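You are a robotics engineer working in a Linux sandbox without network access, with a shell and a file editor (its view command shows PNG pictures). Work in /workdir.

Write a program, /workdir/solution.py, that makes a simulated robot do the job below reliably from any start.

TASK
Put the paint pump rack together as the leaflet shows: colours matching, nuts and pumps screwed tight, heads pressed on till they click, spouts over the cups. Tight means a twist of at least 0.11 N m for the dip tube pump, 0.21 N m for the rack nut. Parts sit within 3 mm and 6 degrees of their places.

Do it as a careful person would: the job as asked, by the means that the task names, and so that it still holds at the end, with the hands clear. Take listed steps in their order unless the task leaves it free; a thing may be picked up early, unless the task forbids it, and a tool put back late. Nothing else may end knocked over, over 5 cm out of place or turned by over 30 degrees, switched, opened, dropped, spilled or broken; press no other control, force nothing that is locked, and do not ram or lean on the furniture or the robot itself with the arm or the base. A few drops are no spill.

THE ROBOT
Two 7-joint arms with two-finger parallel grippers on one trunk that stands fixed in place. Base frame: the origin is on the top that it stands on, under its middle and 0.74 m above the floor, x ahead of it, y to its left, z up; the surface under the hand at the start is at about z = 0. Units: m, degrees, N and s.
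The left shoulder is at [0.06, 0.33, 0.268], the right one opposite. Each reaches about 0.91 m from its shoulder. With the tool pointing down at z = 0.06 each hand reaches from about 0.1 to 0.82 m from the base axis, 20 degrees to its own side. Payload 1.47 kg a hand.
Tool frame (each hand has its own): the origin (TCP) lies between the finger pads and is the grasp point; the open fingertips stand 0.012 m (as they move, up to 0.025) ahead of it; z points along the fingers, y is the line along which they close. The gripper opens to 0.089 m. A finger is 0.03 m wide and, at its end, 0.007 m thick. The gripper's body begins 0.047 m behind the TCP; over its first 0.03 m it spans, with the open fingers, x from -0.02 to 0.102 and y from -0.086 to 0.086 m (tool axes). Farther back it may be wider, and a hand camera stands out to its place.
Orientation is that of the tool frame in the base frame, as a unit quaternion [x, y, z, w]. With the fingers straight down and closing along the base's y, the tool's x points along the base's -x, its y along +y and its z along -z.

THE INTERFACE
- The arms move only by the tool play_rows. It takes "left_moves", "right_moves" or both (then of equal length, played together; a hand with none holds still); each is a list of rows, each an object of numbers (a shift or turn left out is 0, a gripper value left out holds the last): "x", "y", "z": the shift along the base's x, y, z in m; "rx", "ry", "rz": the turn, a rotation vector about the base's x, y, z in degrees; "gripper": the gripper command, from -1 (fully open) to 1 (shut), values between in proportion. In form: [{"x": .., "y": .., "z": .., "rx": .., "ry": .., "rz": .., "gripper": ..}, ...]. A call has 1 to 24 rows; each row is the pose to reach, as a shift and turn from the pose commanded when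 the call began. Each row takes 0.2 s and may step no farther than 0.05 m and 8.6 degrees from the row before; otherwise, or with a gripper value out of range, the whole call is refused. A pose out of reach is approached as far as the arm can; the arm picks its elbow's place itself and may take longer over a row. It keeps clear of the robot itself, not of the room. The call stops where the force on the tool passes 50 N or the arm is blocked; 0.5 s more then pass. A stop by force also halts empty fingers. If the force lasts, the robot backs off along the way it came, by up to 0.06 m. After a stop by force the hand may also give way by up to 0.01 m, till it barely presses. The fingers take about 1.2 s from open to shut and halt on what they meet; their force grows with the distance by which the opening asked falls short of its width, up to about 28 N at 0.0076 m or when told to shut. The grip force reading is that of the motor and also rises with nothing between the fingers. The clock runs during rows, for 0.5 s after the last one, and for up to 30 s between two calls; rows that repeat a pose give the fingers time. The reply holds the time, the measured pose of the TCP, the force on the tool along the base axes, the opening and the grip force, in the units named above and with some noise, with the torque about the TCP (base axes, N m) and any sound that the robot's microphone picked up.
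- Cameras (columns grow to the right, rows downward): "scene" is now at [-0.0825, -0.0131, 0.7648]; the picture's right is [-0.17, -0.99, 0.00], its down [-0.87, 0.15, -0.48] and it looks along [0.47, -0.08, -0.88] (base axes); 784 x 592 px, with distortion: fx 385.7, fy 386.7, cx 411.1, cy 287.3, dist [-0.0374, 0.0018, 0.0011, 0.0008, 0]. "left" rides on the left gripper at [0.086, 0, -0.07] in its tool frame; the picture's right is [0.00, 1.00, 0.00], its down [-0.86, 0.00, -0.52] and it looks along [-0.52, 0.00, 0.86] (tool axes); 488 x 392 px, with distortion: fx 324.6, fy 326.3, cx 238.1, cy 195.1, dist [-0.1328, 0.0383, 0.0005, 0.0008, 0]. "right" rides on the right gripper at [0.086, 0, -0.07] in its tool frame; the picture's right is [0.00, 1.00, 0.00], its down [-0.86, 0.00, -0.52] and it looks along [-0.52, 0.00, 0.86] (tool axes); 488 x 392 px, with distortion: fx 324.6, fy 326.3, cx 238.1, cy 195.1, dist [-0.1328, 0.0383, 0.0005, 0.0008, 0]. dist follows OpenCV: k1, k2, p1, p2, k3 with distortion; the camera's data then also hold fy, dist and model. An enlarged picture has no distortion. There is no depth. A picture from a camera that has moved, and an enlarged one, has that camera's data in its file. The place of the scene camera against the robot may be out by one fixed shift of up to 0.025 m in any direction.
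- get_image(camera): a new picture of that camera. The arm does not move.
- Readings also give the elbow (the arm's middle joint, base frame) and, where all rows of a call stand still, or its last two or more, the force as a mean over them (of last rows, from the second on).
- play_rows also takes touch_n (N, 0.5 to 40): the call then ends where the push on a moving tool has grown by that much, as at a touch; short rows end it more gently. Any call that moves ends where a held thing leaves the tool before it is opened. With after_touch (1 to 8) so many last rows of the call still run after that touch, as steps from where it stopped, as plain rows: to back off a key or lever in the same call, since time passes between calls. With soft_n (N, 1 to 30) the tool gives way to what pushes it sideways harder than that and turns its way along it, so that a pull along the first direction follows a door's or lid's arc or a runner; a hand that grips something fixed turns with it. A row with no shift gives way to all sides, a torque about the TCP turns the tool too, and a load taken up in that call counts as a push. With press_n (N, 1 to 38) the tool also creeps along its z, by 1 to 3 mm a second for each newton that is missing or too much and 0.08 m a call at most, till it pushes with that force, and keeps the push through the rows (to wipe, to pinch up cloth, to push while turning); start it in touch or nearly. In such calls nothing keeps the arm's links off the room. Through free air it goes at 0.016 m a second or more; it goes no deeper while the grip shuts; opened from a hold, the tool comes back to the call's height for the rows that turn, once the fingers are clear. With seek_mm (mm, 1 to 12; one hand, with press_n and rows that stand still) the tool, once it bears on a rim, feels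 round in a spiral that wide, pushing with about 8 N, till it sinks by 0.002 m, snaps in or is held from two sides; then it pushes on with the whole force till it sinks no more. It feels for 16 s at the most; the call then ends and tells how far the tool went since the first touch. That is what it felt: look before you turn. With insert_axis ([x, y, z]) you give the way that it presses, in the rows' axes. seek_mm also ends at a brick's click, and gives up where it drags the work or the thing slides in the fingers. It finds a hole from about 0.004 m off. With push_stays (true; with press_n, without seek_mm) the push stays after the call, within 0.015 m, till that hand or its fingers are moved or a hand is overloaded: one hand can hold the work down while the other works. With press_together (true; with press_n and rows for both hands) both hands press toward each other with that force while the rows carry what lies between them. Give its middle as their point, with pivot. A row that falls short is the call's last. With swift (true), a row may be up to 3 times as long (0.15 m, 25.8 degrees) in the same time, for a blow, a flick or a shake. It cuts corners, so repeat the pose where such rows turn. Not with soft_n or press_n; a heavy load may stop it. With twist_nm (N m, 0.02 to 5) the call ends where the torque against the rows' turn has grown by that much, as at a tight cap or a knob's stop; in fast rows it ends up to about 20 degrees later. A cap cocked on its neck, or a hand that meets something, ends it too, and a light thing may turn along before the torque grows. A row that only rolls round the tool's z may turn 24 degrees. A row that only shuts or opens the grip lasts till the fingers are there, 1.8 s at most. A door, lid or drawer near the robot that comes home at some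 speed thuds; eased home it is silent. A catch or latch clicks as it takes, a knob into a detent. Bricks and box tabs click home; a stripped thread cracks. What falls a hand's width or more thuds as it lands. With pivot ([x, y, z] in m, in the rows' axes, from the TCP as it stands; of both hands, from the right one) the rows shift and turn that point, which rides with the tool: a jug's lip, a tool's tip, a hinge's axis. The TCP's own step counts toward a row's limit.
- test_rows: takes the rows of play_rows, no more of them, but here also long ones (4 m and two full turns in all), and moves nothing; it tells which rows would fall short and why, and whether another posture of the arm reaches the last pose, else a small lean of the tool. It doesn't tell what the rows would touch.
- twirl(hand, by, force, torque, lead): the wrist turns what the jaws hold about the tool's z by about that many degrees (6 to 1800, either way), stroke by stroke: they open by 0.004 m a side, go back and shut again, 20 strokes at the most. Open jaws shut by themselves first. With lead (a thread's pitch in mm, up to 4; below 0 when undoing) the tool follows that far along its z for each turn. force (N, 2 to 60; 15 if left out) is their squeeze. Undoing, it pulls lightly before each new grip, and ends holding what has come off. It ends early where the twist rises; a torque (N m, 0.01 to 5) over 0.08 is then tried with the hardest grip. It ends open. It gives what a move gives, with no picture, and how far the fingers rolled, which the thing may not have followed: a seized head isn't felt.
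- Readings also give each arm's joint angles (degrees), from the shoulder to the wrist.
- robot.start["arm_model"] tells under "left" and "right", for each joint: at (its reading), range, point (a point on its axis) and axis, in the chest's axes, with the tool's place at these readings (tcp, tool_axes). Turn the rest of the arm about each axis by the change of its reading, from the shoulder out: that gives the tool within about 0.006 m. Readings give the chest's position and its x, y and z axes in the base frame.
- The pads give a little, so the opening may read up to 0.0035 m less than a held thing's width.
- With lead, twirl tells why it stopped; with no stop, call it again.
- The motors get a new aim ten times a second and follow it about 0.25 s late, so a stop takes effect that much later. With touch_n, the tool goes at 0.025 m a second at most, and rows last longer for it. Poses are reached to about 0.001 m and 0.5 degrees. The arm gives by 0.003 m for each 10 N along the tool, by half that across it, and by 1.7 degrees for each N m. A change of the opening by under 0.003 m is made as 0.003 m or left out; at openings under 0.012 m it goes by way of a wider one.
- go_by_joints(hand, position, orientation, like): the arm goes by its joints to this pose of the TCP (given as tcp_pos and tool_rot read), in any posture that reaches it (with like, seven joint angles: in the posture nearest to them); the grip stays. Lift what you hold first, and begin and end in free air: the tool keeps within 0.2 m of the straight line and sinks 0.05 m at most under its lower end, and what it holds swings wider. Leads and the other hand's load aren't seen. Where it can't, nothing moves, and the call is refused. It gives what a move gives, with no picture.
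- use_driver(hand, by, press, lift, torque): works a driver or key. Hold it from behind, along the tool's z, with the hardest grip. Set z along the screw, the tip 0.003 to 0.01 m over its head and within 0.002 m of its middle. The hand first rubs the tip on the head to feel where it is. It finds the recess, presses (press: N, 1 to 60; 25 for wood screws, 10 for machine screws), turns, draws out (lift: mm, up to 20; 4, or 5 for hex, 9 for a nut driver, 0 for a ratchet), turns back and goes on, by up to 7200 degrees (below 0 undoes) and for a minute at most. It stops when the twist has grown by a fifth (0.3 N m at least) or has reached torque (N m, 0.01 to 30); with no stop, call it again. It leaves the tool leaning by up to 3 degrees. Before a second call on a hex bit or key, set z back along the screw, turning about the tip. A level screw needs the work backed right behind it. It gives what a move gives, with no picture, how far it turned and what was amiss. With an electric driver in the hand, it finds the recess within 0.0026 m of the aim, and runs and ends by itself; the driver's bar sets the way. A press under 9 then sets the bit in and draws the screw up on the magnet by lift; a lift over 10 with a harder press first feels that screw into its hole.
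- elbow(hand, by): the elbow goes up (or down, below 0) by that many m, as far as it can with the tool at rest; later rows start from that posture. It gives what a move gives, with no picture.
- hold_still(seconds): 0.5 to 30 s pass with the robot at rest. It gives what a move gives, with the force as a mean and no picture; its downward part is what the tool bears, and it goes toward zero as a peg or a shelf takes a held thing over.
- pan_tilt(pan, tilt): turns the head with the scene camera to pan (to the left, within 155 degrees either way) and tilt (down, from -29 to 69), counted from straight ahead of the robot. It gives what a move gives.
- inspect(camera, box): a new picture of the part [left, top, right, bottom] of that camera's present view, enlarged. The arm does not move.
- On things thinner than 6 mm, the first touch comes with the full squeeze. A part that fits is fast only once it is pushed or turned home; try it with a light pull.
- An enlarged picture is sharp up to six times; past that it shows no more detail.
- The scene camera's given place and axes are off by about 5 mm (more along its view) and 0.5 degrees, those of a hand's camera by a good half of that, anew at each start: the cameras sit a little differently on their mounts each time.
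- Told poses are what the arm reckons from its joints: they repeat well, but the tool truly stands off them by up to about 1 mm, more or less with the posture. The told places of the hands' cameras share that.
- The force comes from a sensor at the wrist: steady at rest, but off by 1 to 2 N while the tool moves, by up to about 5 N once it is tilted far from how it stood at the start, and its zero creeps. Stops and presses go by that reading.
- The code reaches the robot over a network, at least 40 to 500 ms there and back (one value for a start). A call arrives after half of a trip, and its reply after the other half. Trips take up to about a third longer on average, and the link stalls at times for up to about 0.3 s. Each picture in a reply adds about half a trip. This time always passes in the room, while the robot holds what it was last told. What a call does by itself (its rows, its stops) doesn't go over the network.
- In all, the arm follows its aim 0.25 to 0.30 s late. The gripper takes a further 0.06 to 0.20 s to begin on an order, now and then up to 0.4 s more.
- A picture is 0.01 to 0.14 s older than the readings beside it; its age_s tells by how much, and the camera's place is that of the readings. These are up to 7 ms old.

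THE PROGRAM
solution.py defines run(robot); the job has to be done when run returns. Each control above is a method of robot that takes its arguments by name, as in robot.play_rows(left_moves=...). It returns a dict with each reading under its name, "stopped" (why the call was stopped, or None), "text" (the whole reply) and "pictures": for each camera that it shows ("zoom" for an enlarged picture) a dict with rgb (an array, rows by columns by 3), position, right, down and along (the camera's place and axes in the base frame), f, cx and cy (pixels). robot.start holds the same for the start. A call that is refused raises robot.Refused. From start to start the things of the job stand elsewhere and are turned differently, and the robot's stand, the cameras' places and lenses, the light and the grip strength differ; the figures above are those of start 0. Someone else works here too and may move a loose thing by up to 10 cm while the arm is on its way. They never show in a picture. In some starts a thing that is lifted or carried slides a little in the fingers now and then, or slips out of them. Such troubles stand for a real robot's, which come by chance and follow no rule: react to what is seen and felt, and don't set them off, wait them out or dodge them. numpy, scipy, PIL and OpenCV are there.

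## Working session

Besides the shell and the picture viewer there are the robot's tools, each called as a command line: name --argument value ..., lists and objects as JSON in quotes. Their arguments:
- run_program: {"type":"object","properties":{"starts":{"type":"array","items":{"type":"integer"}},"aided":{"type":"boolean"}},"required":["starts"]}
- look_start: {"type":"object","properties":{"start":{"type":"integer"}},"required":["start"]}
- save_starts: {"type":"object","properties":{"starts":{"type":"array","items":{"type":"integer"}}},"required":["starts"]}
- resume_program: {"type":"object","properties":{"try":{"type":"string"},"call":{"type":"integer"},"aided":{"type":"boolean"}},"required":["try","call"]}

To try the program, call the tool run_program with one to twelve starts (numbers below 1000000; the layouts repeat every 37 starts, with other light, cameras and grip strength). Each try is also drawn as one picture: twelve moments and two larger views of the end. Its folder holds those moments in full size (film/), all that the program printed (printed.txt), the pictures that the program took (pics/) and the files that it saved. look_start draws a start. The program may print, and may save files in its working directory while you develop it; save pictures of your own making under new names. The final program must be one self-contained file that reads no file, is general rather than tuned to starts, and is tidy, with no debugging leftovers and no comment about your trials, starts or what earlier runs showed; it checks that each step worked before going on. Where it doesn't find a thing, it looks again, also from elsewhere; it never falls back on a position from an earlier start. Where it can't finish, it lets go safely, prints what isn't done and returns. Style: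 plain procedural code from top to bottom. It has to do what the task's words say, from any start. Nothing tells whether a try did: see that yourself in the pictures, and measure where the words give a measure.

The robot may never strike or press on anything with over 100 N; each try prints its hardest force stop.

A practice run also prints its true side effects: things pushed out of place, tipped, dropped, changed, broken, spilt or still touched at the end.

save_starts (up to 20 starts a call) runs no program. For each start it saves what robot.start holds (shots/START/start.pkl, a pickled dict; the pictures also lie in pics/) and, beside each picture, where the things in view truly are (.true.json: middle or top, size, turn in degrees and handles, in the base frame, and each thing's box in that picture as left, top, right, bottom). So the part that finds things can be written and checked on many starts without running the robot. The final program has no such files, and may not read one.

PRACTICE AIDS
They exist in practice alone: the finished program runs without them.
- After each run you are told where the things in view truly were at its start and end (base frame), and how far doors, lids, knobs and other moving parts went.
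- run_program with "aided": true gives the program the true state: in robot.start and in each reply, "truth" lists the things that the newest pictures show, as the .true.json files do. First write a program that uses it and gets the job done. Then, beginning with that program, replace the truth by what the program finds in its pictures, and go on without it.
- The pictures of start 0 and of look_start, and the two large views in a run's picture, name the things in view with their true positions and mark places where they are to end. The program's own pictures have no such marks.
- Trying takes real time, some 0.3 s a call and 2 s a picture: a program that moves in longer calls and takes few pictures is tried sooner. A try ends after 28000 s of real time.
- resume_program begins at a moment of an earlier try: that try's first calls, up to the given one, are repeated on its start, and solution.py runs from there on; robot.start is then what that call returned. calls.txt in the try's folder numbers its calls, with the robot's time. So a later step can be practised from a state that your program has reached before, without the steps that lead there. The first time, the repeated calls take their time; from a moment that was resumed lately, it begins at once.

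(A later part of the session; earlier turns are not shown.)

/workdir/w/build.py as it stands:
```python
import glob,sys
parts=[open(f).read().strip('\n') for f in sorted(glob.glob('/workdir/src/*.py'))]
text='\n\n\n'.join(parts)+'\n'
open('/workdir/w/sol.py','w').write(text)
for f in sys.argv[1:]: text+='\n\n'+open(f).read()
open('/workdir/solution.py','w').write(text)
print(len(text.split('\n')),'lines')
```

```bash
cd /workdir; cat w/log.py; cat w/aid.py; cat w/brief.sh; cat w/story.sh
```

```text
# ---- logging overlay
LOG = []
import builtins
_LOGF = open('log.txt', 'w')
def print(*a, **k):
    builtins.print(*a, file=_LOGF, flush=True)
    if not str(a[0]).startswith(('CP', 'REFUSED')) and not str(a[0]).strip().isdigit(): builtins.print(*a)
def log(*a): print('%6.0f' % ROBOT['reading']['time'], *a, flush=True)
def wrap(name, before=None, after=None):
    f = globals()[name]
    def g(*a, **k):
        c = before(*a, **k) if before else None
        r = f(*a, **k)
        if after: after(r, c, *a, **k)
        return r
    globals()[name] = g
def _mount_before(name):
    TAG[0] = name; checkpoint(name.replace(' ', '_'))
wrap('mount', _mount_before)
wrap('plan_pick', lambda *a: time.process_time(), lambda r, c, name, goals, fitting: log(' plan', name, '' if fitting else 'relay z %.3f tilt %.0f' % (goals[0][2, 3], angle_between(goals[0][:3, 2], Z)), r and (r['hand'], round(float(r['cost']), 1), r['slack'], r['width'], 'lean', round(float(angle_between(r['grip'][:3, 2], -Z))), 'way', r['lifts'][3].round(3).tolist()), 'cpu %.1f' % (time.process_time() - c)))
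def _recheck_after(r, c, name, views):
    d = rel(THINGS[name]['pose'], c)
    if not r or np.abs(d[0]).max() > 1.5 or np.abs(d[1]).max() > 2: log('  recheck', name, r, d)
wrap('recheck', lambda name, views: THINGS[name]['pose'], _recheck_after)
wrap('measure_hold', lambda hand, views: held_pose(hand), lambda r, c, hand, views: log('  hold %.2f' % r, rel(held_pose(hand), c), 'w', opening_of(hand)))
wrap('find', lambda name: log('  find', name), lambda r, c, name: log('  found', name, place_of(THINGS[name]['pose']).round(3), THINGS[name]['pose'][:3, 2].round(2)))
for _n in ('is_down', 'thread_takes', 'stem_enters'):
    wrap(_n, None, lambda r, c, hand, goal, n=_n: log('  ' + n, bool(r), rel(held_pose(hand), goal)[0], 'F', ROBOT['reading'][hand + '_force'], 'w', opening_of(hand), ROBOT['sounds']))
wrap('push_straight', None, lambda r, c, hand, tool, *a: log('  push', r, rel(tool_of(hand), tool)[0], 'F', ROBOT['reading'][hand + '_force']))
wrap('set_down', lambda hand: log('  set_down', HELD[hand][0]))
_command2 = command
def command(name, **kw):
    r = _command2(name, **kw)
    x = extra(r) if 'left_tcp_pos' in r else ''
    if name == 'twirl': log('  twirl', 'z %.4f' % place_of(tool_of(kw['hand']))[2], x[:230])
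    elif x and not ('as much as was asked' in x and 'heard' not in x and kw.get('touch_n', 9) < 5) and name in ('play_rows', 'go_by_joints'): log('  !', name, x[:200])
    return r
_fit = fit
def fit(*a, **k):
    r = _fit(*a, **k); LOG[:] = [(a[1], r[0])]; return r
_agreement = agreement
SC = [0]
def agreement(*a, **k):
    r = _agreement(*a, **k); SC[0] = (r[0].max(), r[1].max()); return r
_offset_from = offset_from
def offset_from(seat, hand, name):
    r = np.eye(4)
    try: r = _offset_from(seat, hand, name); return r
    finally: log('  seat', name, rel(r, np.eye(4)), 'score %.2f seen %.2f' % SC[0])
wrap('survey', None, lambda r, c: (log('survey missing', [n for n in WANTED if n not in THINGS]), checkpoint('survey')))
_run = run
def run(robot):
    try: _run(robot)
    finally: checkpoint('end'); save()
wrap('screw', lambda hand, d: (place_of(tool_of(hand))[2], joints_of(hand)[6]), lambda r, c, hand, d: log('   roll %.0f sank %.2f j7 %.0f' % (d, 1e3 * (c[0] - place_of(tool_of(hand))[2]), c[1])))

wrap('plan_drag', None, lambda r, c, name: log(' drag', name, r and (r[0], r[3].round(3))))
wrap('best_match', None, lambda r, c, name, views, area, fallen=False: fallen and log('   match', name, len(views), '%.2f' % r[0], r[1] is not None and (place_of(r[1]).round(3).tolist(), round(float(angle_between(r[1][:3, 2], Z))))))
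wrap('recover', lambda: checkpoint('recover'))
wrap('pull_rack', None, lambda r, c, name: log(' drag rack for', name, r))
# ---- development overlay
import pickle, time, sys, json
np.set_printoptions(precision=4, suppress=True, linewidth=160)
KINDS = {"pump rack base": "rack", "square bottle": "bottle", "drip cup": "cup", "neck plate": "plate", "dip tube pump": "pump",
         "pump head": "head", "rack nut": "nut", "drying stand": "stand", "leaflet": "leaflet"}
KEPT = []
T0 = time.time()
def keep(view, tag=''):
    v = {k: x for k, x in view.items() if not k.startswith('_')}; v['tag'] = tag; KEPT.append(v); return view
def save(name='pics.pkl'): pickle.dump(KEPT, open(name, 'wb'))
def extra(r):
    skip=('time','left_tcp','left_tool','left_force','left_torque','left_width','left_gripper','left_joint','left_elbow','left_mean','chest','head pan','left joints allow','truth')
    skip=skip+tuple(s.replace('left','right') for s in skip)
    return ' | '.join(l for l in r['text'].split('\n') if not l.startswith(skip)).replace('; the commanded pose now lies on the row\'s line, as far along as the tool got','')
def show(tag, h):
    r = ROBOT['reading']
    print(tag,'t',r['time'],'p',r[h+'_tcp_pos'],'F',r[h+'_force'],'T',r[h+'_torque'],'w',r[h+'_width'],'g',r[h+'_gripper_force'],'|',extra(r))
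def truth_pose(t):
    k = KINDS[t['name']]; c = np.array(t['centre'])
    return k, c, t['yaw'], t['tilt']
def known_things(s):
    out = []
    for c in ('scene', 'left', 'right'):
        for t in json.load(open(f'/workdir/shots/{s}/pics/000_{c}.true.json'))['things']:
            if not any(o['name'] == t['name'] and o['centre'] == t['centre'] for o in out): out.append(t)
    return out
def pose_from_truth(t):
    k = KINDS[t['name']]; c = np.array(t['centre']); yaw = t['yaw']; foot = t['foot_top_z'][0]
    if k == 'rack': return k, shift(c[0], c[1], 0) @ turn(Z, yaw + 90) @ shift(0.024)
    if k in ('plate', 'stand'): return k, shift(c[0], c[1], foot) @ turn(Z, yaw + 90)
    if k == 'head': return k, shift(c[0], c[1], foot) @ turn(Z, yaw - 90) @ shift(-0.023)
    if k == 'leaflet': return k, shift(c[0], c[1], 0) @ turn(Z, yaw + 90) @ shift(-0.0965)
    if k == 'pump': return k, shift(*c) @ turn(Z, yaw) @ turn(Y, -t['tilt']) @ shift(z=0.07 - 0.048)
    return k, shift(c[0], c[1], foot) @ turn(Z, yaw)
def fill_things(ts):
    for i, t in enumerate(ts):
        k, p = pose_from_truth(t); THINGS[k if k in ('rack', 'plate', 'stand', 'leaflet') else f'{k}{i}'] = dict(kind=k, pose=p, colour=None)
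_as_view = as_view
def as_view(camera, picture):
    v = _as_view(camera, picture); v['rgb'] = picture['rgb']; return v
def keep(view, tag=''):
    v = {k: x for k, x in view.items() if k not in ('image', 'hides', 'rgb')}; v['tag'] = tag; v['robot'] = np.float32(v['robot'])
    v['jpg'] = cv2.imencode('.jpg', view['rgb'], [cv2.IMWRITE_JPEG_QUALITY, 97, cv2.IMWRITE_JPEG_SAMPLING_FACTOR, cv2.IMWRITE_JPEG_SAMPLING_FACTOR_444])[1]
    KEPT.append(v); return view
def revive(v):
    v = dict(v)
    if 'jpg' in v: v['rgb'] = cv2.imdecode(v['jpg'], 1)
    image = v['rgb'] / ROBOT['white'][v['camera']]
    v['image'] = np.float32(image / np.percentile(image.mean(2), 60))
    if 'held' not in v:
        v['held'] = {}; v['robot'] = np.concatenate([v['robot']] + [balls_in(solid, 0.03) for solid in robot_solids(0)])
    return v
def overlay(view, items, scale=1.0, gamma=1.0):
    I = cv2.resize(view['rgb'], None, fx=scale, fy=scale, interpolation=cv2.INTER_CUBIC)
    for thing, pose in items:
        rows, _ = looks(thing)
        p, n, sh = outline(rows, (place_of(view['pose']) - place_of(pose)) @ pose[:3, :3]); p = carried(pose, p); uv = project(view, p)
        vis = in_sight(view, p, uv) if 'hides' in view else sh
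        for u, ok in zip((uv[sh] + .5) * scale - .5, vis[sh]):
            if np.abs(u).max() < 5000: cv2.circle(I, (int(u[0] * 8), int(u[1] * 8)), 6, (0, 255, 0) if ok else (255, 0, 255), -1, cv2.LINE_AA, 3)
    return I
CALLS = [0]
_command = command
TRUTH = []
def command(name, **kw):
    try: r = _command(name, **kw)
    except ROBOT['link'].Refused as e: print('REFUSED', name, str(e)[:150]); raise
    CALLS[0] += 1
    if 'truth' in r: TRUTH[:] = r['truth']
    return r
def checkpoint(tag):
    R = {k: v for k, v in ROBOT.items() if k not in ('link', 'backdrop')}; R['reading'] = {k: v for k, v in R['reading'].items() if k != 'pictures'}
    R['lenses'] = {c: {k: (np.zeros(v.shape, bool) if k == 'image' else v) for k, v in l.items() if k not in ('rgb', 'hides')} for c, l in R['lenses'].items()}
    pickle.dump((THINGS, HELD, R, CALLS[0]), open(f'state_{tag}_{CALLS[0]}.pkl', 'wb'))
    print('CP', tag, CALLS[0], 't', ROBOT['reading']['time'], 'real', round(time.time() - T0))
def restore(robot, path, call=0):
    t, h, r, c = pickle.load(open('/workdir/runs/' + path, 'rb')); THINGS.update(t); HELD.update(h); ROBOT.update(r); ROBOT['link'] = robot; CALLS[0] = call or c; ROBOT.setdefault('sounds', ''); ROBOT.setdefault('stays', []); ROBOT.setdefault('failures', []); ROBOT.setdefault('handled', set()); ROBOT.setdefault('rack at first', THINGS['rack']['pose'])
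def rel(a, b):
    d = np.linalg.inv(b) @ a
    return (place_of(d) * 1e3).round(1).tolist(), Rotation.from_matrix(d[:3, :3]).as_rotvec(degrees=True).round(1).tolist()
def snap(views, items, name, px=440):
    ims = [overlay(v, items, px / v['rgb'].shape[1] * 1.5) for v in views]
    h = max(i.shape[0] for i in ims)
    cv2.imwrite(name + '.jpg', np.hstack([np.pad(i, ((0, h - i.shape[0]), (0, 0), (0, 0))) for i in ims])[..., ::-1])
TAG = ['']
def as_view(camera, picture):
    v = _as_view(camera, picture); v['rgb'] = picture['rgb']; v['n'] = CALLS[0]
    if CALLS[0]: keep(v, TAG[0])
    return v
def mounts(): return {c: rel(m, np.eye(4)) for c, m in ROBOT['mounts'].items()}

def load_backdrop(d):
    import glob
    now = dict(THINGS), dict(HELD)
    t, h, r, c = pickle.load(open(glob.glob(f'/workdir/runs/{d}/state_survey_*.pkl')[0], 'rb'))
    THINGS.clear(); HELD.clear(); THINGS.update(t)
    V = [revive(v) for v in pickle.load(open(f'/workdir/runs/{d}/pics.pkl', 'rb')) if v['n'] <= c][1:-8]
    for v in V: v['pose'] = v['told'] @ r['mounts'][v['camera']]
    ROBOT['backdrop'] = [backdrop_of(v) for v in V]
    THINGS.clear(); THINGS.update(now[0]); HELD.update(now[1])
#!/bin/bash
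# brief.sh run start...
r=$1; shift
for s in "$@"; do echo == $s; python3 - /workdir/runs/${r}_start$s/log.txt <<'PY'
import sys,re
part='';tries=0
for l in open(sys.argv[1]):
    l=l.rstrip()
    if l.startswith('CP'):
        part=l.split()[1]+'@'+l.split()[2]; continue
    nums=[abs(float(x)) for x in re.findall(r'-?\d+\.\d+',l)]
    if ' hold ' in l and nums[0]>0.33 and max(nums[1:7])<2.6: continue
    if ' seat ' in l and nums[6]>0.45 and max(nums[:6])<2.6: continue
    if 'recheck' in l and ('None' in l or ('True' in l and max(nums)<4.5)): continue
    if ' plan ' in l and 'relay' not in l and 'None' not in l and nums[0]<9: continue
    if re.search(r'push |heard: snap$|stem_enters True|survey missing \[\]|^REFUSED|set_down|  roll |twirl z.*strokes: \d+$|twirl.*asked for$',l): continue
    if 'is_down False' in l: tries+=1; last=nums[2]; continue
    if 'is_down True' in l:
        if tries>2: print(part,'tries',tries,last)
        tries=0; continue
    if 'thread_takes True' in l: continue
    if tries: print(part,'tries',tries,last); tries=0
    l=re.sub(r' F \[[^]]*\]| cpu .*|stopped \((left|right) hand\): |, .way., \[0.0, 0.0, 0.03\]','',l); l=re.sub(r' +',' ',l)
    print(part,l[:170])
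PY
done
#!/bin/bash
# story.sh run start...
r=$1; shift
for s in "$@"; do echo == $s; grep -E "DROP|found|truth|relay|drag|^[a-z].*: |seat |Not done|put together|survey missing \[.+\]|  ! |match" /workdir/runs/${r}_start$s/log.txt | grep -vE "relay.*None|heard: snap$" | sed -E 's/ cpu .*//; s/, .way., \[0.0, 0.0, 0.03\]//; s/ +/ /g; s/ seat ([a-z]+ ?[a-z0-9]*) .*/ SEAT \1/; s/; the commanded pose.*//; s/play_rows stopped //; s/the force on the tool changed by as much as was asked/touch/' | cut -c1-130; done
```

```bash
cd /workdir/w; python3 build.py aid.py log.py; cat ../src/10_head.py ../src/80_plan.py
```

```text
2533 lines
"""Puts the paint pump rack together: bottles, neck plate, nuts, pumps, cups, heads.

Poses are 4 x 4 matrices in the base frame, lengths are in metres and angles in degrees.
Every thing is found by laying its outline over pictures, and every move is checked against
a model of the things, the room and the robot before it is made.
"""
import contextlib
import functools
import itertools

import cv2
import numpy as np
from scipy.spatial.transform import Rotation

X, Y, Z = np.eye(3)
HANDS = ("left", "right")
OTHER = {"left": "right", "right": "left"}
MIRROR = {"left": -1, "right": 1}
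COLOURS = ("red", "yellow", "blue")
FULL_OPEN = 0.0888
PARKED = np.array([90.0, -8, 0, 28, 0, 0, 0])
RANDOM = np.random.default_rng(0)

ROBOT = {}   # the link to the robot, its last reading, arm models and camera corrections
THINGS = {}  # name -> kind, colour and pose of every thing that has been found
HELD = {}    # hand -> name of the thing that it holds, and that thing's pose in the tool frame


class Trouble(Exception):
    """A step did not go as planned."""


def first(plans):
    return next(filter(None, plans), None)


# ---------------------------------------------------------------- geometry

def dot(a, b):
    return np.einsum("...i,...i", a, b)


def length(v):
    return np.sqrt(dot(v, v))


def unit(v):
    return v / np.maximum(length(v), 1e-12)[..., None]


def shift(x=0.0, y=0.0, z=0.0):
    x, y, z = np.broadcast_arrays(x, y, z)
    pose = np.tile(np.eye(4), x.shape + (1, 1))
    pose[..., :3, 3] = np.stack([x, y, z], -1)
    return pose


def turn(axis, degrees):
    angle = np.radians(np.asarray(degrees, float))[..., None, None]
    k = np.cross(np.eye(3), axis)
    pose = np.tile(np.eye(4), angle.shape[:-2] + (1, 1))
    pose[..., :3, :3] += np.sin(angle) * k + (1 - np.cos(angle)) * (k @ k)
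    return pose


def place_of(pose):
    return pose[..., :3, 3]


def moved(pose, by):
    by = np.asarray(by, float)
    return shift(by[..., 0], by[..., 1], by[..., 2]) @ pose


def rotated(pose, vectors):
    return vectors @ np.swapaxes(pose[..., :3, :3], -1, -2)


def carried(pose, points):
    return rotated(pose, points) + pose[..., None, :3, 3]


def twisted(pose, by, rotation_vector):
    """The pose shifted, and turned about its own origin; both are given in base axes."""
    result = moved(pose, by)
    result[:3, :3] = Rotation.from_rotvec(rotation_vector).as_matrix() @ pose[:3, :3]
    return result


def difference(target, pose):
    """The shift, and the turn as a rotation vector in degrees, that lead to the target."""
    spin = Rotation.from_matrix(target[:3, :3] @ pose[:3, :3].T).as_rotvec(degrees=True)
    return place_of(target) - place_of(pose), spin


def distance(a, b):
    return length(place_of(a) - place_of(b))


def alike(a, b, reach, degrees):
    """Whether the poses are within that distance and angle of each other."""
    trace = (a[..., :3, :3] * b[..., :3, :3]).sum((-1, -2))
    return (distance(a, b) < reach) & (trace > 1 + 2 * np.cos(np.radians(degrees)))


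def angle_between(a, b):
    return np.degrees(np.arccos(np.clip(dot(unit(a), unit(b)), -1, 1)))


def heading(vector):
    return np.degrees(np.arctan2(vector[..., 1], vector[..., 0]))


def combinations(*values):
    """All combinations of the values, as one flat array for each argument."""
    return [grid.ravel() for grid in np.meshgrid(*values, indexing="ij")]


# ---------------------------------------------------------------- planning grips

# Where a thing can be held: the width there, the places (with y along the line of closing), and
# how far the fingertips go beyond. Only the first grip will do for fitting the thing; the others
# get it upright or out of a tight spot.
GRIPS = {
    "bottle": [(0.052, shift(z=[0.082]), (0.014, 0.008)), (0.052, shift(z=[0.05, 0.02]), (0.008,)),
               (0.026, shift(z=[0.112]), (0.008,))],
    "plate": [(0.047, shift(0, np.linspace(-0.06, 0.06, 7), 0.004) @ turn(Z, 90), (0.0025,))],
    "nut": [(0.030, shift(z=[0.013]), (0.009, 0.004, 0.0)),
            (0.020, shift(z=[0.01]) @ turn(X, 90), (0.002,))],
    "pump": [(0.038, shift(z=[0.011]), (0.008, 0.004)), (0.016, shift(z=[-0.018]), (0.008, 0.004)),
             (0.009, shift(z=[0.045]), (0.006,)), (0.0054, shift(z=[-0.048, -0.07]), (0.004,))],
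    "cup": [(0.038, shift(z=[0.034]), (0.011, 0.005)), (0.038, shift(z=[0.02]), (0.008,)),
            (0.040, shift(z=[0.02]) @ turn(X, 90), (0.006,))],
    "head": [(0.029, shift(z=0.018) @ turn(Z, (0, 180, 35, -35, 145, -145)), (0.012, 0.006, 0.001)),
             (0.008, shift(0.034, 0, 0.019) @ turn(X, range(0, 360, 10)), (0.004,)),
             (0.026, shift(z=0.005) @ turn(Z, (90, 270)), (0.003,)),
             (0.027, shift(z=0.0135) @ turn(X, (90, 270)), (0.004,))]}
# The tool's lean at which a part can be fitted; below 0 the hand's camera hangs lower.
LEANS = {"bottle": range(-24, 25, 12), "plate": range(-24, 25, 12), "nut": [0],
         "pump": range(-75, 1, 15), "cup": range(-36, 37, 12), "head": [0]}
# The tilts at which a part is set down if it cannot be stood up at once. A head that is let go
# at a small one rights itself.
TILTS = {"head": (25, -25, 90, -90), "pump": (), "plate": ()}
STEEPEST = 0.4  # the sine of the greatest slant at which the fingers shut on a thing
SLACKS = (0.014, 0.007)  # how much wider than a thing the fingers open
LIFTS = np.outer([0.14, 0.09, 0.055, 0.03, 0], Z)


def grips_of(kind, fitting):
    """For each grip: its width, the tool's poses in the thing's frame, and what they cost."""
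    for width, places, reaches in GRIPS[kind][:1] if fitting else GRIPS[kind]:
        place, lean, reach, aside = combinations(
            range(len(places)), LEANS[kind] if fitting else range(-180, 180, 15), reaches,
            0 if fitting else (0, 0.011, -0.011))
        place = places[place]
        holds = place @ turn(Y, 180 + lean) @ shift(aside, 0, reach - fingertip(width))
        yield width, likenesses(kind) @ holds[:, None], (
            np.abs(lean) / 30 * fitting + (reaches[0] - reach + np.abs(aside)) * 150
            + np.abs(place[:, 1, 3]) * 30 + np.abs(place[:, 0, 0] * place[:, 0, 1]) * 1.3)


def likenesses(kind):
    """The turns that leave a thing as it is."""
    return turn(Z, np.arange(0, 360, {"bottle": 90, "plate": 180, "head": 360}.get(kind, 15)))


def ways_out(name):
    """Steps in which the thing can be lifted without touching others, the plainest first."""
    kind, pose = THINGS[name]["kind"], THINGS[name]["pose"]
    if sticks(name, pose):
        return [np.outer(LIFTS[:, 2], pose[:3, 2])]
    ways = [LIFTS]
    if kind == "pump":
        ways += [np.outer([1, 1, 1, 0.03 / draw, 0], draw * pose[:3, 2])
                 + np.outer([0.14, 0.06, 0.006, 0.004, 0], Z) for draw in (0.04, 0.08)]
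    ways += [LIFTS + np.outer([0.06, 0.06, 0.055, 0.03, 0], bearing(azimuth, 90))
             for azimuth in range(0, 360, 45)]
    balls, solids = thing_balls(kind), thing_solids((name,)) + robot_solids(0)
    steps = np.array([np.linspace(way[:-1], way[1:], 7).reshape(-1, 3) for way in ways])
    gaps = solids_gap(balls_at(moved(pose, steps), balls), solids)
    wanted = np.minimum(gaps[0, -1] + 0.15 * length(steps) - 0.001, 0.008)
    lack = np.maximum(wanted - gaps, 0).max(1)
    return [ways[i] for i in np.argsort(lack, kind="stable")
            if gaps[i].min() > min(0.001, gaps[0, -1]) - 0.002]


def backed(tools):
    """Where the line of closing slants, the fingers first come and go along their length."""
    return tools @ shift(z=-0.035 * np.abs(tools[..., 2, 1]))


def sweep(tools, lifts):
    """The stages by which the gripper leaves each tool pose."""
    start, above = backed(tools), moved(tools, lifts[3])
    return [tools, start, (2 * start + above) / 3, (start + 2 * above) / 3, above,
            *(moved(tools, lift) for lift in lifts[2::-1])]


def gets_round(name, pose, tools, width, slack=SLACKS[-1], lifts=LIFTS):
    """Whether the open gripper gets to each tool pose clear of the thing itself and the table.
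    A thing that is already held may seem to cut into the fingers, but must not do so any deeper."""
    own = placed(pose, SOLIDS[THINGS[name]["kind"]])
    free, overlaps = tools[..., 2, 2] < 0.1, np.zeros(tools.shape[:-2])
    if free.any() and name in [held for held, _ in HELD.values()]:
        shut = balls_at(tools[free], hand_balls(width + 0.003))
        overlaps[free] = np.minimum(solids_gap(shut, own, 0.002), 0)
    stages = [(tools, 0.003)] + [(stage, slack) for stage in sweep(tools, lifts)[:6]]
    for stage, wider in stages:
        if free.any():
            balls = balls_at(stage[free], hand_balls(width + wider))
            free[free] = ((balls[..., 2] - balls[..., 3] > 0.001).all(-1)
                          & (solids_gap(balls, own, 0.002) >= overlaps[free]))
    return free


def finger_costs(name, pose, tools, width, slack=SLACKS[-1], lifts=LIFTS):
    """How tight it is for the open gripper on its way to each tool pose, given the thing's pose."""
    balls = hand_balls(width + slack)
    solids = thing_solids((name,)) + robot_solids() + room_solids()
    gaps = 0.02 * gets_round(name, pose, tools, width, slack, lifts)
    for stage in sweep(tools, lifts):
        free = gaps > 0.002
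        if free.any():
            here = solids_gap(balls_at(stage[free], balls), solids, 0.02)
            gaps[free] = np.minimum(gaps[free], here)
    return np.where(gaps > 0.002, 4 * (1 - gaps / 0.02) ** 2 + 6 * np.abs(tools[..., 2, 1]), np.inf)


def best_reach(hand, tools, costs, lifts=LIFTS, near=None, wrist=None):
    """The cheapest of these tool poses for the arm: its cost, its number and the posture above.
    Poses that have gone wrong before are left out."""
    for failed, tool in ROBOT["failures"]:
        if failed == hand:
            costs = np.where(alike(tools, tool, 0.015, 20), np.inf, costs)
            costs = costs + (distance(tools, tool) < 0.05)
    order = np.argsort(costs)[:24]
    order = order[np.isfinite(costs[order])]
    if not len(order):
        return np.inf, None, None
    joints, strain = postures(hand, moved(tools[order, None], lifts), obstacles(hand), near)
    rolls = joints[:, 0, 6]
    total = costs[order] + strain + (np.abs(rolls - joints_of(hand)[6]) / 600 if wrist is None
                                     else np.abs(rolls - MIRROR[hand] * wrist) / 25)
    return total.min(), order[total.argmin()], joints[total.argmin(), 0]


def plan_pick(name, goals, fitting):
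    """How to pick the thing up so that the same hand can put it at one of the goals, or None."""
    pose, ways = THINGS[name]["pose"], ways_out(name)
    for width, holds, likings in grips_of(THINGS[name]["kind"], fitting):
        useful = (gets_round(name, goals[0], goals[0] @ holds, width).any(1)
                  & (np.abs((pose @ holds)[..., 2, 1]) < STEEPEST).any(1))
        holds, likings = holds[useful], likings[useful]
        puts = np.full((len(holds), len(goals), holds.shape[1]), np.nan)
        for lifts, slack in itertools.product(ways, SLACKS):
            picks = finger_costs(name, pose, pose @ holds, width, slack, lifts)
            picks[np.abs((pose @ holds)[..., 2, 1]) > STEEPEST] = np.inf
            new = np.isfinite(picks.min(1)) & np.isnan(puts[:, 0, 0])
            for i, goal in enumerate(goals):
                puts[new, i] = finger_costs(name, goal, goal @ holds[new], width)
            least, best = likings + picks.min(1) + puts.min((1, 2)), {"cost": np.inf}
            for i, hand in itertools.product(np.argsort(least)[:30], HANDS):
                if not least[i] < best["cost"] - 1:
                    break
                cost, j, joints = best_reach(hand, pose @ holds[i], picks[i] + likings[i], lifts)
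                if cost < best["cost"]:
                    tools = (goals[:, None] @ holds[i]).reshape(-1, 4, 4)
                    cost += best_reach(hand, tools, puts[i].ravel(), near=joints)[0]
                if cost < best["cost"]:
                    best = {"cost": cost, "hand": hand, "joints": joints, "lifts": lifts,
                            "grip": holds[i, j], "width": width, "slack": slack}
            if np.isfinite(best["cost"]):
                return best
    return None


def plan_put(hand, goals, wrist=None):
    """Where the held thing is to go, of the goals and their likenesses, and the posture above;
    None if it cannot be put there as it is held."""
    name, hold = HELD[hand]
    poses = goals[:, None] @ likenesses(THINGS[name]["kind"])
    tools = poses @ np.linalg.inv(hold)
    costs = [finger_costs(name, *pair, THINGS[name]["width"]) for pair in zip(goals, tools)]
    cost, best, joints = best_reach(hand, tools.reshape(-1, 4, 4), np.ravel(costs),
                                    near=joints_of(hand), wrist=wrist)
    return (poses.reshape(-1, 4, 4)[best], joints) if np.isfinite(cost) else None


def on_table(kind, pose):
    """The pose moved straight up or down till the part touches the table."""
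    balls = balls_at(pose, thing_balls(kind))
    return moved(pose, -(balls[:, 2] - balls[:, 3]).min() * Z)


def free_places(name, stance):
    """Poses in that stance on the bare table, near the rack but clear of all else. They suit
    both arms if that can be, and are not where the part has been set down before."""
    kind, middle = THINGS[name]["kind"], place_of(THINGS["rack"]["pose"])[1]
    yaws = range(90, 271, 45) if kind in ("pump", "plate") else range(0, 360, 45)
    if kind in ("bottle", "nut", "cup") and stance[2, 2] > 0.999:
        yaws = range(0, 90, 15)
    x, y = combinations(np.arange(0.18, 0.55, 0.025), middle + np.arange(-0.45, 0.46, 0.025))
    spots, places = place_of(shift(x, y)), []
    dislike = 4 * np.hypot(x - 0.35, y - 0.7 * middle)
    for hand in HANDS:
        reach = length(spots - foot_of(hand))
        dislike += 4 * ramp(reach, 0.28, 0.24) + ramp(reach, 0.66, 0.72)
    for part, earlier in ROBOT["stays"]:
        dislike += 2 * (part == name) * (length((spots - earlier)[:, :2]) < 0.08)
    for yaw in yaws:
        if alike(turn(Z, yaw) @ stance, THINGS[name]["pose"], np.inf, 25):
            continue
        poses = shift(x, y) @ turn(Z, yaw) @ on_table(kind, moved(stance, -place_of(stance)))
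        gaps = solids_gap(balls_at(poses, thing_balls(kind)), thing_solids() + robot_solids(), 0.07)
        costs = dislike - 60 * gaps
        for _ in range(2):
            best = costs.argmin()
            places += [poses[best]] * int(gaps[best] > 0.015)
            costs[distance(poses, poses[best]) < 0.1] = np.inf
    return np.reshape(places, (-1, 4, 4))


def resting_places(name):
    """Sets of places at which to set a part down: as it is needed, else on its side, else as it
    lies, and one that is already held also askew. For grips in which the fingers reach below it,
    each set comes again a little higher."""
    kind = THINGS[name]["kind"]
    needed = turn(Y, 90 * (kind == "pump"))
    stances = [needed, *turn(X, TILTS.get(kind, [90]))]
    stances += [THINGS[name]["pose"]] * (kind != "plate")
    for _, hold in HELD.values():
        askew = turn(Y, range(135, 226, 15)) @ hold
        stances += sorted(askew, key=lambda stance: abs(stance[2, 2] - needed[2, 2]))
    for stance in stances:
        places = free_places(name, stance)
        if len(places):
            yield from (places, moved(places, 0.018 * Z))


def plan_stroke(spots, way, solids):
    """How a corner of the shut fingertips can go that way from one of the spots:
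    the hand, its posture above, the tool's pose on the spot, and the way; or None."""
    spot, yaw, aside, lean = combinations(range(len(spots)), range(0, 360, 15), (0, 15, -15),
                                          (25, -25, 45, -45, 65, -65))
    tools = (shift(*spots[spot].T) @ turn(Z, yaw) @ turn(X, aside) @ turn(Y, 180 + lean)
             @ shift(0.015 * np.sign(lean), 0, -fingertip(0)))
    path = np.r_[LIFTS + 0.04 * unit(way), np.linspace(0 * way, way, 9), [way + LIFTS[1]]]
    gaps = np.min([solids_gap(balls_at(moved(tools, step), hand_balls(0)), solids + TABLE, 0.02)
                   for step in path], 0)
    off_middle = spots[spot] - spots.mean(0)
    costs = (np.where(gaps > 0.002, 4 * (1 - gaps / 0.02) ** 2, np.inf) + np.abs(aside) / 15
             + np.abs(lean) / 10 + 20 * length(off_middle) - 25 * off_middle @ unit(way))
    plans = [(*best_reach(hand, tools, costs, path), hand) for hand in HANDS]
    cost, best, joints, hand = min(plans, key=lambda plan: plan[0])
    return (hand, joints, tools[best], way) if np.isfinite(cost) else None


def plan_drag(name):
    """A stroke that drags the part to where it has more room, or None.
    A part that would roll away under the fingertips is hooked from behind."""
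    kind, pose = THINGS[name]["kind"], THINGS[name]["pose"]
    solids = thing_solids((name,)) + robot_solids() + room_solids()
    balls = balls_at(pose, thing_balls(kind))
    spots = (0.042, -0.042, 0.12, -0.12) if kind == "plate" else [0]
    spots = place_of(pose @ shift(0, spots, HEARTS[kind]))
    near = length((balls[:, :3] - spots[:, None])[..., :2]) < 0.015
    spots[:, 2] = np.where(near, balls[:, 2] + balls[:, 3], 0).max(1)
    far, azimuth = combinations((0.04, 0.08, 0.14, 0.22, 0.3), range(0, 360, 15))
    ways = place_of(turn(Z, heading(pose[:3, 0]) + azimuth) @ shift(far))
    steps = np.linspace(0 * ways, ways, 16, axis=1)
    gaps = solids_gap(balls_at(shift(*steps.T).swapaxes(0, 1), balls), solids)
    ends = spots.mean(0) + ways
    room = solids_gap(ball_row(ends, ends + 0.12 * Z, 0, 7), solids, 0.09)
    costs = np.where(gaps.min(1) > min(gaps[0, 0], 0.006) - 0.002, 8 * far - 60 * room, np.inf)
    hook = 0.014 * (kind in ("pump", "cup", "nut") and abs(pose[2, 2]) < 0.8)
    return first(plan_stroke(spots - hook * (unit(ways[i]) + 0.6 * Z), ways[i], solids)
                 for i in np.argsort(costs)[:16] if np.isfinite(costs[i]))
```

```bash
cd /workdir/w; cat ../src/85_handle.py ../src/90_job.py
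```

```text
# ---------------------------------------------------------------- picking and carrying

def spans(hand, width):
    return abs(opening_of(hand) - width) < min(0.007, 0.7 * width)


def held_pose(hand):
    return tool_of(hand) @ HELD[hand][1]


def tool_for(hand, pose, height=0.0):
    """The tool's pose at which the held thing is that high over the pose."""
    return moved(pose, height * Z) @ np.linalg.inv(HELD[hand][1])


def let_go(hand):
    pose, (name, _) = held_pose(hand), HELD.pop(hand)
    THINGS[name]["pose"] = pose
    set_opening(hand, THINGS[name]["width"] + SLACKS[-1])


def check_grip(hand):
    name = HELD[hand][0]
    if not spans(hand, THINGS[name]["width"]):
        raise Trouble(f"the {name} is not between the fingers as it should be")


def loose_things_near(point, reach):
    gaps = {name: solids_gap(np.r_[point, 0][None], placed(thing["pose"], SOLIDS[thing["kind"]]), 1)
            for name, thing in THINGS.items() if "seat" not in thing and name != "leaflet"}
    return sorted((name for name in gaps if gaps[name] < reach), key=gaps.get)


def look_round(hand, name):
    """Checks a thing and its neighbours from above; tells whether all is as it was noted."""
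    place = place_of(THINGS[name]["pose"])
    views = [picture(hand), close_up("scene", place, 0.35)]
    near = {other: THINGS[other]["pose"] for other in loose_things_near(place, 0.11)}
    if not recheck(name, views):
        find(name)
        return False
    for other in near:
        if other != name:
            recheck(other, views)
    return all(alike(THINGS[other]["pose"], pose, 0.006, 15) for other, pose in near.items())


def grasp(name, plan):
    """Picks the thing up as planned, unless it turns out to lie elsewhere; tells which."""
    hand, lifts, width = plan["hand"], plan["lifts"], plan["width"]
    ROBOT["attempt"] = hand, THINGS[name]["pose"] @ plan["grip"]
    bring(hand, plan["joints"])
    set_opening(hand, width + plan["slack"])
    if not look_round(hand, name):
        return False
    before = THINGS[name]["pose"]
    if any(slide(hand, moved(before @ plan["grip"], lift), touch_n=6) for lift in lifts[2:4]):
        raise Trouble(f"something is in the way above the {name}")
    known = recheck(name, looks_at(hand, place_of(before), 0.16))
    if known and alike(THINGS[name]["pose"], before, 0.005, 15):
        tool = THINGS[name]["pose"] @ plan["grip"]
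        settle(hand, moved(tool, lifts[3]))
        stopped = any(slide(hand, stage, touch_n=5) for stage in (backed(tool), tool))
        if distance(tool, tool_of(hand)) > (0.002 if stopped else 0.004):
            raise Trouble(f"the fingers do not get round the {name}")
        set_opening(hand, width - 0.012)
        THINGS[name]["width"], HELD[hand] = width, (name, np.linalg.inv(plan["grip"]))
        check_grip(hand)
        ROBOT["handled"].add(name)
    else:
        tool, lifts = before @ plan["grip"], lifts[:3]
    for lift in lifts[3::-1]:
        slide(hand, moved(tool, lift), 0.015)
        if hand in HELD:
            check_grip(hand)
    return hand in HELD


def watch(hand, point, width):
    """Looks how the held thing lies in the fingers and, over the rack, where that stands."""
    check_grip(hand)
    views = looks_at(hand, point, width)
    measure_hold(hand, views)
    over_rack = length((point - place_of(THINGS["rack"]["pose"]))[:2]) < 0.16
    if not recheck("rack", views) and over_rack:
        find("rack")
    return views


def carry(hand, goals_of, wrist=None):
    """Takes the held thing to high above a goal, and returns that goal. The goals come in sets,
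    of which the first that is within reach counts."""
    name = HELD[hand][0]
    for _ in range(4):
        rack, hold = THINGS["rack"]["pose"], HELD[hand][1]
        plan = first(plan_put(hand, goals, wrist) for goals in goals_of(name))
        if not plan:
            raise Trouble(f"the {name} cannot be put there as it is held")
        goal, joints = plan
        ROBOT["attempt"] = hand, tool_for(hand, goal)
        travel(hand, joints)
        watch(hand, place_of(goal) + 0.05 * Z, 0.4)
        if (alike(rack, THINGS["rack"]["pose"], 0.006, 3) and alike(hold, HELD[hand][1], 0.006, 4)
                and alike(tool_of(hand), tool_for(hand, goal, LIFTS[0, 2]), 0.02, 8)):
            return goal
    raise Trouble(f"the {name} or the rack keeps shifting")


def set_down(hand):
    """Puts the held thing on a free spot of the table."""
    name = HELD[hand][0]
    goal = carry(hand, resting_places)
    slide(hand, tool_for(hand, goal, 0.02), touch_n=6)
    goal = on_table(THINGS[name]["kind"], goal)
    tool = tool_for(hand, goal, -0.008)
    balls = balls_at(tool, hand_balls(THINGS[name]["width"] + SLACKS[-1]))
    slide(hand, moved(tool, max((balls[:, 3] - balls[:, 2]).max(), 0) * Z), 0.003, touch_n=3)
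    check_grip(hand)
    let_go(hand)
    note(name, goal)
    ROBOT["stays"].append((name, place_of(goal)))
    slide(hand, backed(tool_of(hand)))
    rise(hand, 0.12)
    look_round(hand, name)


def relay(name):
    """Moves a loose part to a free spot and stands it up if it can; tells whether it saw a way."""
    plan = first(plan_pick(name, goals, False) for goals in resting_places(name))
    if plan and grasp(name, plan):
        set_down(plan["hand"])
        ROBOT["failures"].clear()
    return bool(plan)


def drag(name):
    """Drags a part out of a spot that is too tight for a grip; tells whether it saw a way."""
    plan, before = plan_drag(name), THINGS[name]["pose"]
    if plan:
        hand, joints, tool, way = plan
        ROBOT["attempt"] = hand, tool
        bring(hand, joints)
        if look_round(hand, name):
            set_opening(hand, 0)
            for lift in (0.018 * Z + 0.04 * unit(way), 0.018 * Z):
                slide(hand, moved(tool, lift), touch_n=4)
            slide(hand, moved(tool, -0.02 * Z), 0.002, touch_n=3)
            slide(hand, moved(tool_of(hand), way), 0.008, press_n=4, insert_axis=[0, 0, -1])
            note(name, moved(before, difference(tool_of(hand), tool)[0] * (1, 1, 0)))
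            rise(hand, LIFTS[0, 2])
            find(name)
            if distance(before, THINGS[name]["pose"]) < 0.01:
                raise Trouble(f"the {name} does not follow the fingers")
    return bool(plan)
# ---------------------------------------------------------------- fitting the parts

THREADS = {"nut": (1.5, 0.29), "pump": (4.0, 0.16)}  # pitch in mm, and the twist to reach in N m
WOUND_BACK = -135  # the right wrist's angle that leaves room to start a thread


def aim_of(name, rough, views=()):
    """The part's exact goal near a rough one; bottles and pumps have some play on the rack."""
    kind, colour = WANTED[name]
    poses = (seats_of(name)[:, None] @ likenesses(kind)).reshape(-1, 4, 4)
    goal = poses[np.abs(poses - rough).sum((1, 2)).argmin()]
    cup_ring = {"kind": "cup ring", "colour": None, "pose": moved(goal, -BASE_TOP * Z)}
    below = {"pump": THINGS.get(f"{colour} bottle"), "head": THINGS.get(f"{colour} pump"),
             "cup": cup_ring}.get(kind)
    if below and views:
        pose, _ = fit(below, below["pose"], views, (0.0015, 0.0015, 0, 0, 0, 0), 0.002)
        goal = moved(goal, place_of(pose) - place_of(below["pose"]))
    return goal


def pull_rack(name):
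    """Draws the rack off the leaflet by its middle pump if the part has fallen in behind it,
    but keeps it within 5 cm of where it stood. Tells whether it saw a way."""
    rack = THINGS["rack"]["pose"]
    behind, aside, _ = difference(THINGS[name]["pose"], rack)[0]
    far = 0.042 - distance(rack, ROBOT["rack at first"])
    handle = first(part for part in ("yellow head", "yellow pump") if part not in missing())
    if not handle or behind < 0.02 or abs(aside) > 0.25 or far < 0.015:
        return False
    hand, _ = grip_from_above(handle)
    before = tool_of(hand)
    slide(hand, moved(before, -far * X), 0.003, touch_n=20)
    let_go(hand)
    note("rack", moved(rack, difference(tool_of(hand), before)[0] * (1, 1, 0)))
    rise(hand, 0.1)
    find("rack")
    if distance(rack, THINGS["rack"]["pose"]) < 0.01:
        raise Trouble("the rack does not follow the hand")
    return True


def hampers(other, name):
    balls = balls_at(THINGS[name]["pose"], thing_balls(THINGS[name]["kind"]))
    return solids_gap(balls, placed(THINGS[other]["pose"], SOLIDS[THINGS[other]["kind"]])) < 0.045


def make_room(name):
    """Moves the part to where it is easier to take, or else something that is in its way."""
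    others = [other for other in loose_things_near(place_of(THINGS[name]["pose"]), 0.18)
              if other != name and THINGS[other]["kind"] in GRIPS and hampers(other, name)]
    if not (any(map(relay, [name] + others)) or drag(name) or pull_rack(name)):
        ROBOT["failures"].clear()
        find(name)
        raise Trouble(f"there is no way to take hold of the {name}")


def take(name):
    """Gets the part into a hand in such a way that it can be fitted, and tells which hand.
    Coming to the same place twice without getting on counts as a failure."""
    tried = []
    for _ in range(12):
        plan = plan_pick(name, seats_of(name), True)
        if not plan:
            make_room(name)
        elif grasp(name, plan):
            return plan["hand"]
        hand, tool = ROBOT["attempt"]
        if any(hand == other and alike(tool, earlier, 0.015, 20) for other, earlier in tried):
            ROBOT["failures"].append((hand, tool))
        tried.append((hand, tool))
    raise Trouble(f"the {name} could not be picked up")


def hover(hand, name):
    """Brings the held part to just above the rack, and returns its goal there."""
    kind = WANTED[name][0]
    clear = FITS[kind][2] - FITS[kind][1] + 0.006
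    for _ in range(3):
        goal = carry(hand, lambda name: [seats_of(name)], WOUND_BACK if kind == "nut" else None)
        goal = aim_of(name, goal)
        tool = tool_for(hand, goal, clear + 0.004)
        if slide(hand, tool, touch_n=6):
            check_grip(hand)
            raise Trouble(f"something is in the way of the {name}")
        views = watch(hand, place_of(goal) + clear * Z, 0.3 if kind == "plate" else 0.17)
        goal = aim_of(name, goal, views)
        if alike(tool_of(hand), tool_for(hand, goal, clear + 0.004), 0.008, 5):
            settle(hand, tool_for(hand, goal, clear))
            return goal
        rise(hand, 0.06)
    raise Trouble(f"the {name} or the rack keeps shifting")


def height_over(hand, goal):
    return place_of(held_pose(hand))[2] - place_of(goal)[2]


def load_of(hand):
    return np.array([ROBOT["reading"][hand + "_force"], ROBOT["reading"][hand + "_torque"]])


def bearing_side(hand):
    """Presses lightly, and tells by the torque on which side of its axis the held part bears."""
    before = load_of(hand)
    play(hand, [row_of(-0.002 * Z, NONE)] * 3)
    force, torque = load_of(hand) - before
    torque += np.cross(place_of(tool_of(hand)) - place_of(held_pose(hand)), force)
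    return unit(np.cross(force, torque) * (1, 1, 0)) * (force[2] > 1.5)


def feel_in(hand, name, goal, has_taken):
    """Lowers the part at its goal, and then at places round it, till it takes.
    A pump's collar is instead moved on to the side at which it bears on the neck."""
    kind, aim = WANTED[name][0], goal
    if kind == "pump" and slide(hand, tool_for(hand, goal, 0.013), touch_n=4):
        raise Trouble(f"the tube of the {name} does not go in")
    for far, azimuth in [*itertools.product((1, 1.8), (0, 180, 120, 300, 240, 60)), (0, 0)]:
        slide(hand, tool_for(hand, aim, -0.005), 0.001 if kind == "pump" else 0.004, touch_n=4)
        check_grip(hand)
        if has_taken(hand, aim):
            return
        if kind == "pump":
            aim = moved(aim, FITS[kind][3] * bearing_side(hand))
        else:
            aim = moved(goal, far * FITS[kind][3] * bearing(azimuth + 30 * far, 90))
        rise(hand, 0.004)
        slide(hand, tool_for(hand, aim, height_over(hand, goal)))
    raise Trouble(f"the {name} does not go in")


def is_down(hand, goal):
    return height_over(hand, goal) < 0.0035


def screw(hand, degrees):
    """Turns the held part clockwise about its own axis under a light push."""
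    for _ in range(2):
        pivot = (place_of(held_pose(hand)) - place_of(tool_of(hand))).tolist()
        play(hand, [{"rz": -degrees * i / 32} for i in range(1, 17)], press_n=5, pivot=pivot)


def thread_takes(hand, goal):
    """Turns the part against its thread, and tells whether that draws it down."""
    if not is_down(hand, goal):
        return False
    play(hand, [{}] * 8, press_n=5)
    before, room = height_over(hand, goal), min(165 - MIRROR[hand] * joints_of(hand)[6], 270)
    screw(hand, room)
    if height_over(hand, goal) < before - 0.0004:
        return True
    screw(hand, -room)
    return False


def push_straight(hand, tool, most, deepest):
    """Pushes down along the tool pose's line till a click is heard, which it tells, or till the
    force or depth is reached. The arm would bend aside under the load, so each step is righted."""
    for _ in range(45):
        by, spin = difference(tool, tool_of(hand))
        if clicked() or ROBOT["reading"][hand + "_force"][2] > most or by[2] > deepest:
            break
        if play(hand, [row_of(by * (0.8, 0.8, 0) - 0.0015 * Z, 0.8 * spin)])["stopped"]:
            break
    return clicked()


def clicked():
    return "snap" in ROBOT["sounds"] or "click" in ROBOT["sounds"]


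def ease_off(hand, tool):
    """Takes the push away again, along the same line."""
    for _ in range(12):
        force = ROBOT["reading"][hand + "_force"][2]
        if force < 4:
            return
        by, spin = difference(tool, tool_of(hand))
        play(hand, [row_of(by * (1, 1, 0) + min(0.0004 * force, 0.005) * Z, spin)])


def stem_enters(hand, goal):
    """Pushes the head on, and tells whether it has gone over the stem."""
    tool, before = tool_for(hand, goal), height_over(hand, goal)
    entered = push_straight(hand, tool, 19, 0.014) or height_over(hand, goal) < before - 0.0025
    if entered:
        push_straight(hand, tool, 38, 0.014)
    ease_off(hand, tool)
    return entered


def upright_tool(hand, point):
    """The tool pointing down at the point, turned as it is now."""
    return shift(*point) @ turn(Z, heading(tool_of(hand)[:3, 1]) - 90) @ turn(Y, 180)


def thumb_press(hand, name):
    """Presses a head home with the shut fingertips."""
    top = place_of(THINGS[name]["pose"]) * (1, 1, 0) + (FITS["head"][0] + 0.027) * Z
    tool = upright_tool(hand, top + fingertip(0) * Z)
    rise(hand, 0.045)
    set_opening(hand, 0)
    settle(hand, moved(tool, 0.016 * Z))
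    slide(hand, tool, 0.003, touch_n=4)
    push_straight(hand, tool, 45, 0.003)
    ease_off(hand, tool)
    if not clicked():
        raise Trouble(f"the {name} does not click on")


def grip_from_above(name):
    """Takes hold of a part that has been put on the rack; returns the hand and the goal."""
    kind = WANTED[name][0]
    width = THINGS[name]["width"] = GRIPS[kind][0][0]
    grip = shift(z=0.005 + fingertip(width)) @ turn(Y, 180)
    goal = aim_of(name, THINGS[name]["pose"])
    tools = goal @ turn(Z, np.arange(0, 360, 180 if kind == "head" else 15)) @ grip
    costs = finger_costs(name, goal, tools, width)
    reaches = {hand: best_reach(hand, tools, costs, wrist=WOUND_BACK) for hand in HANDS}
    hand = min(HANDS, key=lambda hand: reaches[hand][0])
    cost, best, joints = reaches[hand]
    if np.isinf(cost):
        raise Trouble(f"no hand gets at the {name} from above")
    ROBOT["attempt"] = hand, tools[best]
    bring(hand, joints)
    set_opening(hand, width + SLACKS[0])
    grip = np.linalg.inv(goal) @ tools[best]
    for height, extent in ((LIFTS[0, 2], 0.4), (0.03, 0.17)):
        slide(hand, moved(goal @ grip, height * Z), touch_n=6)
        views = looks_at(hand, place_of(goal) + 0.01 * Z, extent)
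        if not recheck("rack", views):
            rise(hand, 0.1)
            find("rack")
            raise Trouble("the rack was not seen in its place")
        goal = aim_of(name, goal, views)
    settle(hand, moved(goal @ grip, 0.03 * Z))
    if slide(hand, goal @ grip, touch_n=5):
        raise Trouble(f"the fingers do not get round the {name}")
    set_opening(hand, width - 0.012)
    HELD[hand] = name, np.linalg.inv(grip)
    check_grip(hand)
    return hand, goal


def tighten(hand, name):
    """Screws a part whose thread has taken down till the twist has grown enough."""
    kind, pose = WANTED[name][0], THINGS[name]["pose"]
    pitch, torque = THREADS[kind]
    lowest = FITS[kind][0] + 0.004 + fingertip(THINGS[name]["width"])
    height = place_of(pose)[2] - FITS[kind][0] + lowest + 0.001
    for _ in range(8):
        settle(hand, upright_tool(hand, np.r_[place_of(pose)[:2], height]))
        reply = command("twirl", hand=hand, by=1800, lead=pitch, torque=torque)
        if "torque asked" in (reply["stopped"] or ""):
            return
        if "hold nothing" in (reply["stopped"] or ""):
            break
        height = max(place_of(tool_of(hand))[2], lowest)
    raise Trouble(f"the {name} does not get tight")


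def swivel_head(name, degrees):
    """Turns a head on its stem, and tells with which hand."""
    hand, _ = grip_from_above(name)
    slide(hand, tool_of(hand) @ turn(Z, -degrees))
    let_go(hand)
    rise(hand, 0.1)
    return hand


def offset_from(seat, hand, name):
    """Looks at a part that has been let go, and returns its pose as seen from its seat."""
    thing = THINGS[name]
    home = thing["pose"] = THINGS["rack"]["pose"] @ seat
    views = looks_at(hand, place_of(home) + 0.02 * Z, 0.38 if name == "plate" else 0.25)
    recheck("rack", views)
    for view in views:
        cover(view, (name,))
    home = THINGS["rack"]["pose"] @ seat
    pose = home @ spout_turn(thing, home, views)
    pose, _ = fit(thing, pose, views, (0.002, 0.002, 0.002, 1, 1, 2), 0.003)
    (score,), _ = agreement(thing, pose[None], views, 0.0006)
    if score < 0.6 * SURE:
        raise Trouble(f"the {name} is not seen in its place")
    return np.linalg.inv(home) @ pose


def check_seat(hand, name, goal):
    """Makes sure that a part sits in its place, a head with its spout straight, and notes it."""
    kind = WANTED[name][0]
    seat = np.linalg.inv(THINGS["rack"]["pose"]) @ goal
    seat[2, 3] = FITS[kind][0]
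    offset = offset_from(seat, hand, name)
    for _ in range(2):
        askew = heading(offset[:3, 0])
        if kind == "head" and abs(askew) > 2.5:
            offset = offset_from(seat, swivel_head(name, -askew), name)
    if not alike(offset, np.eye(4), 0.004, 6):
        raise Trouble(f"the {name} does not sit right")
    THINGS[name]["seat"] = seat
    note("rack", THINGS["rack"]["pose"])


def put_on(name):
    """Takes a part to the rack and lets it go once it has taken; returns the hand and the goal."""
    kind = WANTED[name][0]
    hand = take(name)
    goal = hover(hand, name)
    ROBOT["sounds"] = ""
    feel_in(hand, name, goal, {"nut": thread_takes, "head": stem_enters}.get(kind, is_down))
    if kind == "pump":
        let_go(hand)
        rise(hand, 0.12)
        hand, goal = grip_from_above(name)
        slide(hand, tool_for(hand, goal, -0.005), 0.003, touch_n=3)
        if not any(thread_takes(hand, goal) for _ in range(3)):
            raise Trouble(f"the thread of the {name} does not take")
    THINGS[name]["caught"] = kind in ("nut", "pump", "head")
    return hand, goal


def mount(name):
    """Fits a part to the rack. One that has caught there in an earlier attempt stays on."""
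    kind = WANTED[name][0]
    hand, goal = grip_from_above(name) if THINGS[name].get("caught") else put_on(name)
    let_go(hand)
    if kind in THREADS:
        tighten(hand, name)
    if kind == "head" and not clicked():
        thumb_press(hand, name)
    rise(hand, 0.1)
    check_seat(hand, name, goal)


# ---------------------------------------------------------------- the job

STEPS = [name for kind in ("bottle", "plate", "nut", "pump", "cup", "head")
         for name in WANTED if WANTED[name][0] == kind]
MOST_MISHAPS = 10  # with any one part
PATIENCE = 9000  # seconds after which no new attempt is begun


def missing():
    return [name for name in STEPS if "seat" not in THINGS.get(name, {})]


def dropped(hand):
    return hand in HELD and not spans(hand, THINGS[HELD[hand][0]]["width"])


def take_stock(views):
    """Checks what a falling part may have hit: the loose things, and the cups in their rings."""
    for name in loose_things_near(place_of(THINGS["rack"]["pose"]), 1):
        recheck(name, views)
    for name, cup in THINGS.items():
        if cup["kind"] == "cup" and "seat" in cup:
            before, front = cup["pose"], -THINGS["rack"]["pose"][:3, 0]
            views = view_of(place_of(before) + 0.03 * Z, unit(front + 2 * Z), 0.25)
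            if not (recheck(name, views) and alike(cup["pose"], before, 0.008, 20)):
                del cup["seat"]


def recover():
    """Gets the hands clear after a mishap, and looks for whatever has left them."""
    for hand in HANDS:
        lost = dropped(hand) and HELD[hand][0]
        if lost:
            let_go(hand)
        if place_of(tool_of(hand))[2] < 0.28:
            rise(hand, 0.12, 0.01)
        if hand in HELD:
            set_down(hand)
        if lost:
            take_stock(find(lost))


def assemble():
    """Fits the parts in the leaflet's order, with several attempts at each."""
    mishaps, tidy = [], True
    while (missing() and mishaps.count(missing()[0]) < MOST_MISHAPS
           and ROBOT["reading"]["time"] < PATIENCE):
        name, ROBOT["attempt"] = missing()[0], None
        try:
            if not tidy:
                recover()
            elif name not in THINGS:
                find(name)
            else:
                mount(name)
            tidy = True
        except (Trouble, ROBOT["link"].Refused) as trouble:
            print(f"{name}: {trouble}")
            mishaps, tidy = mishaps + [name], False
            if ROBOT["attempt"]:
                ROBOT["failures"].append(ROBOT["attempt"])


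def stow(hand):
    """Leaves the hand empty and out of the way, whatever has gone before."""
    if hand in HELD and not dropped(hand):
        try:
            set_down(hand)
        except (Trouble, ROBOT["link"].Refused):
            slide(hand, moved(tool_of(hand), -place_of(tool_of(hand))[2] * Z), touch_n=4)
    if hand in HELD:
        let_go(hand)
    if place_of(tool_of(hand))[2] < 0.22:
        rise(hand, 0.1)
    with contextlib.suppress(Trouble):
        park(hand)


def run(robot):
    wake(robot)
    try:
        survey()
        assemble()
    except (Trouble, robot.Refused) as trouble:
        print(trouble)
    for hand in HANDS:
        stow(hand)
    print(f"Not done: {', '.join(missing())}." if missing() else "The rack is put together.")
```

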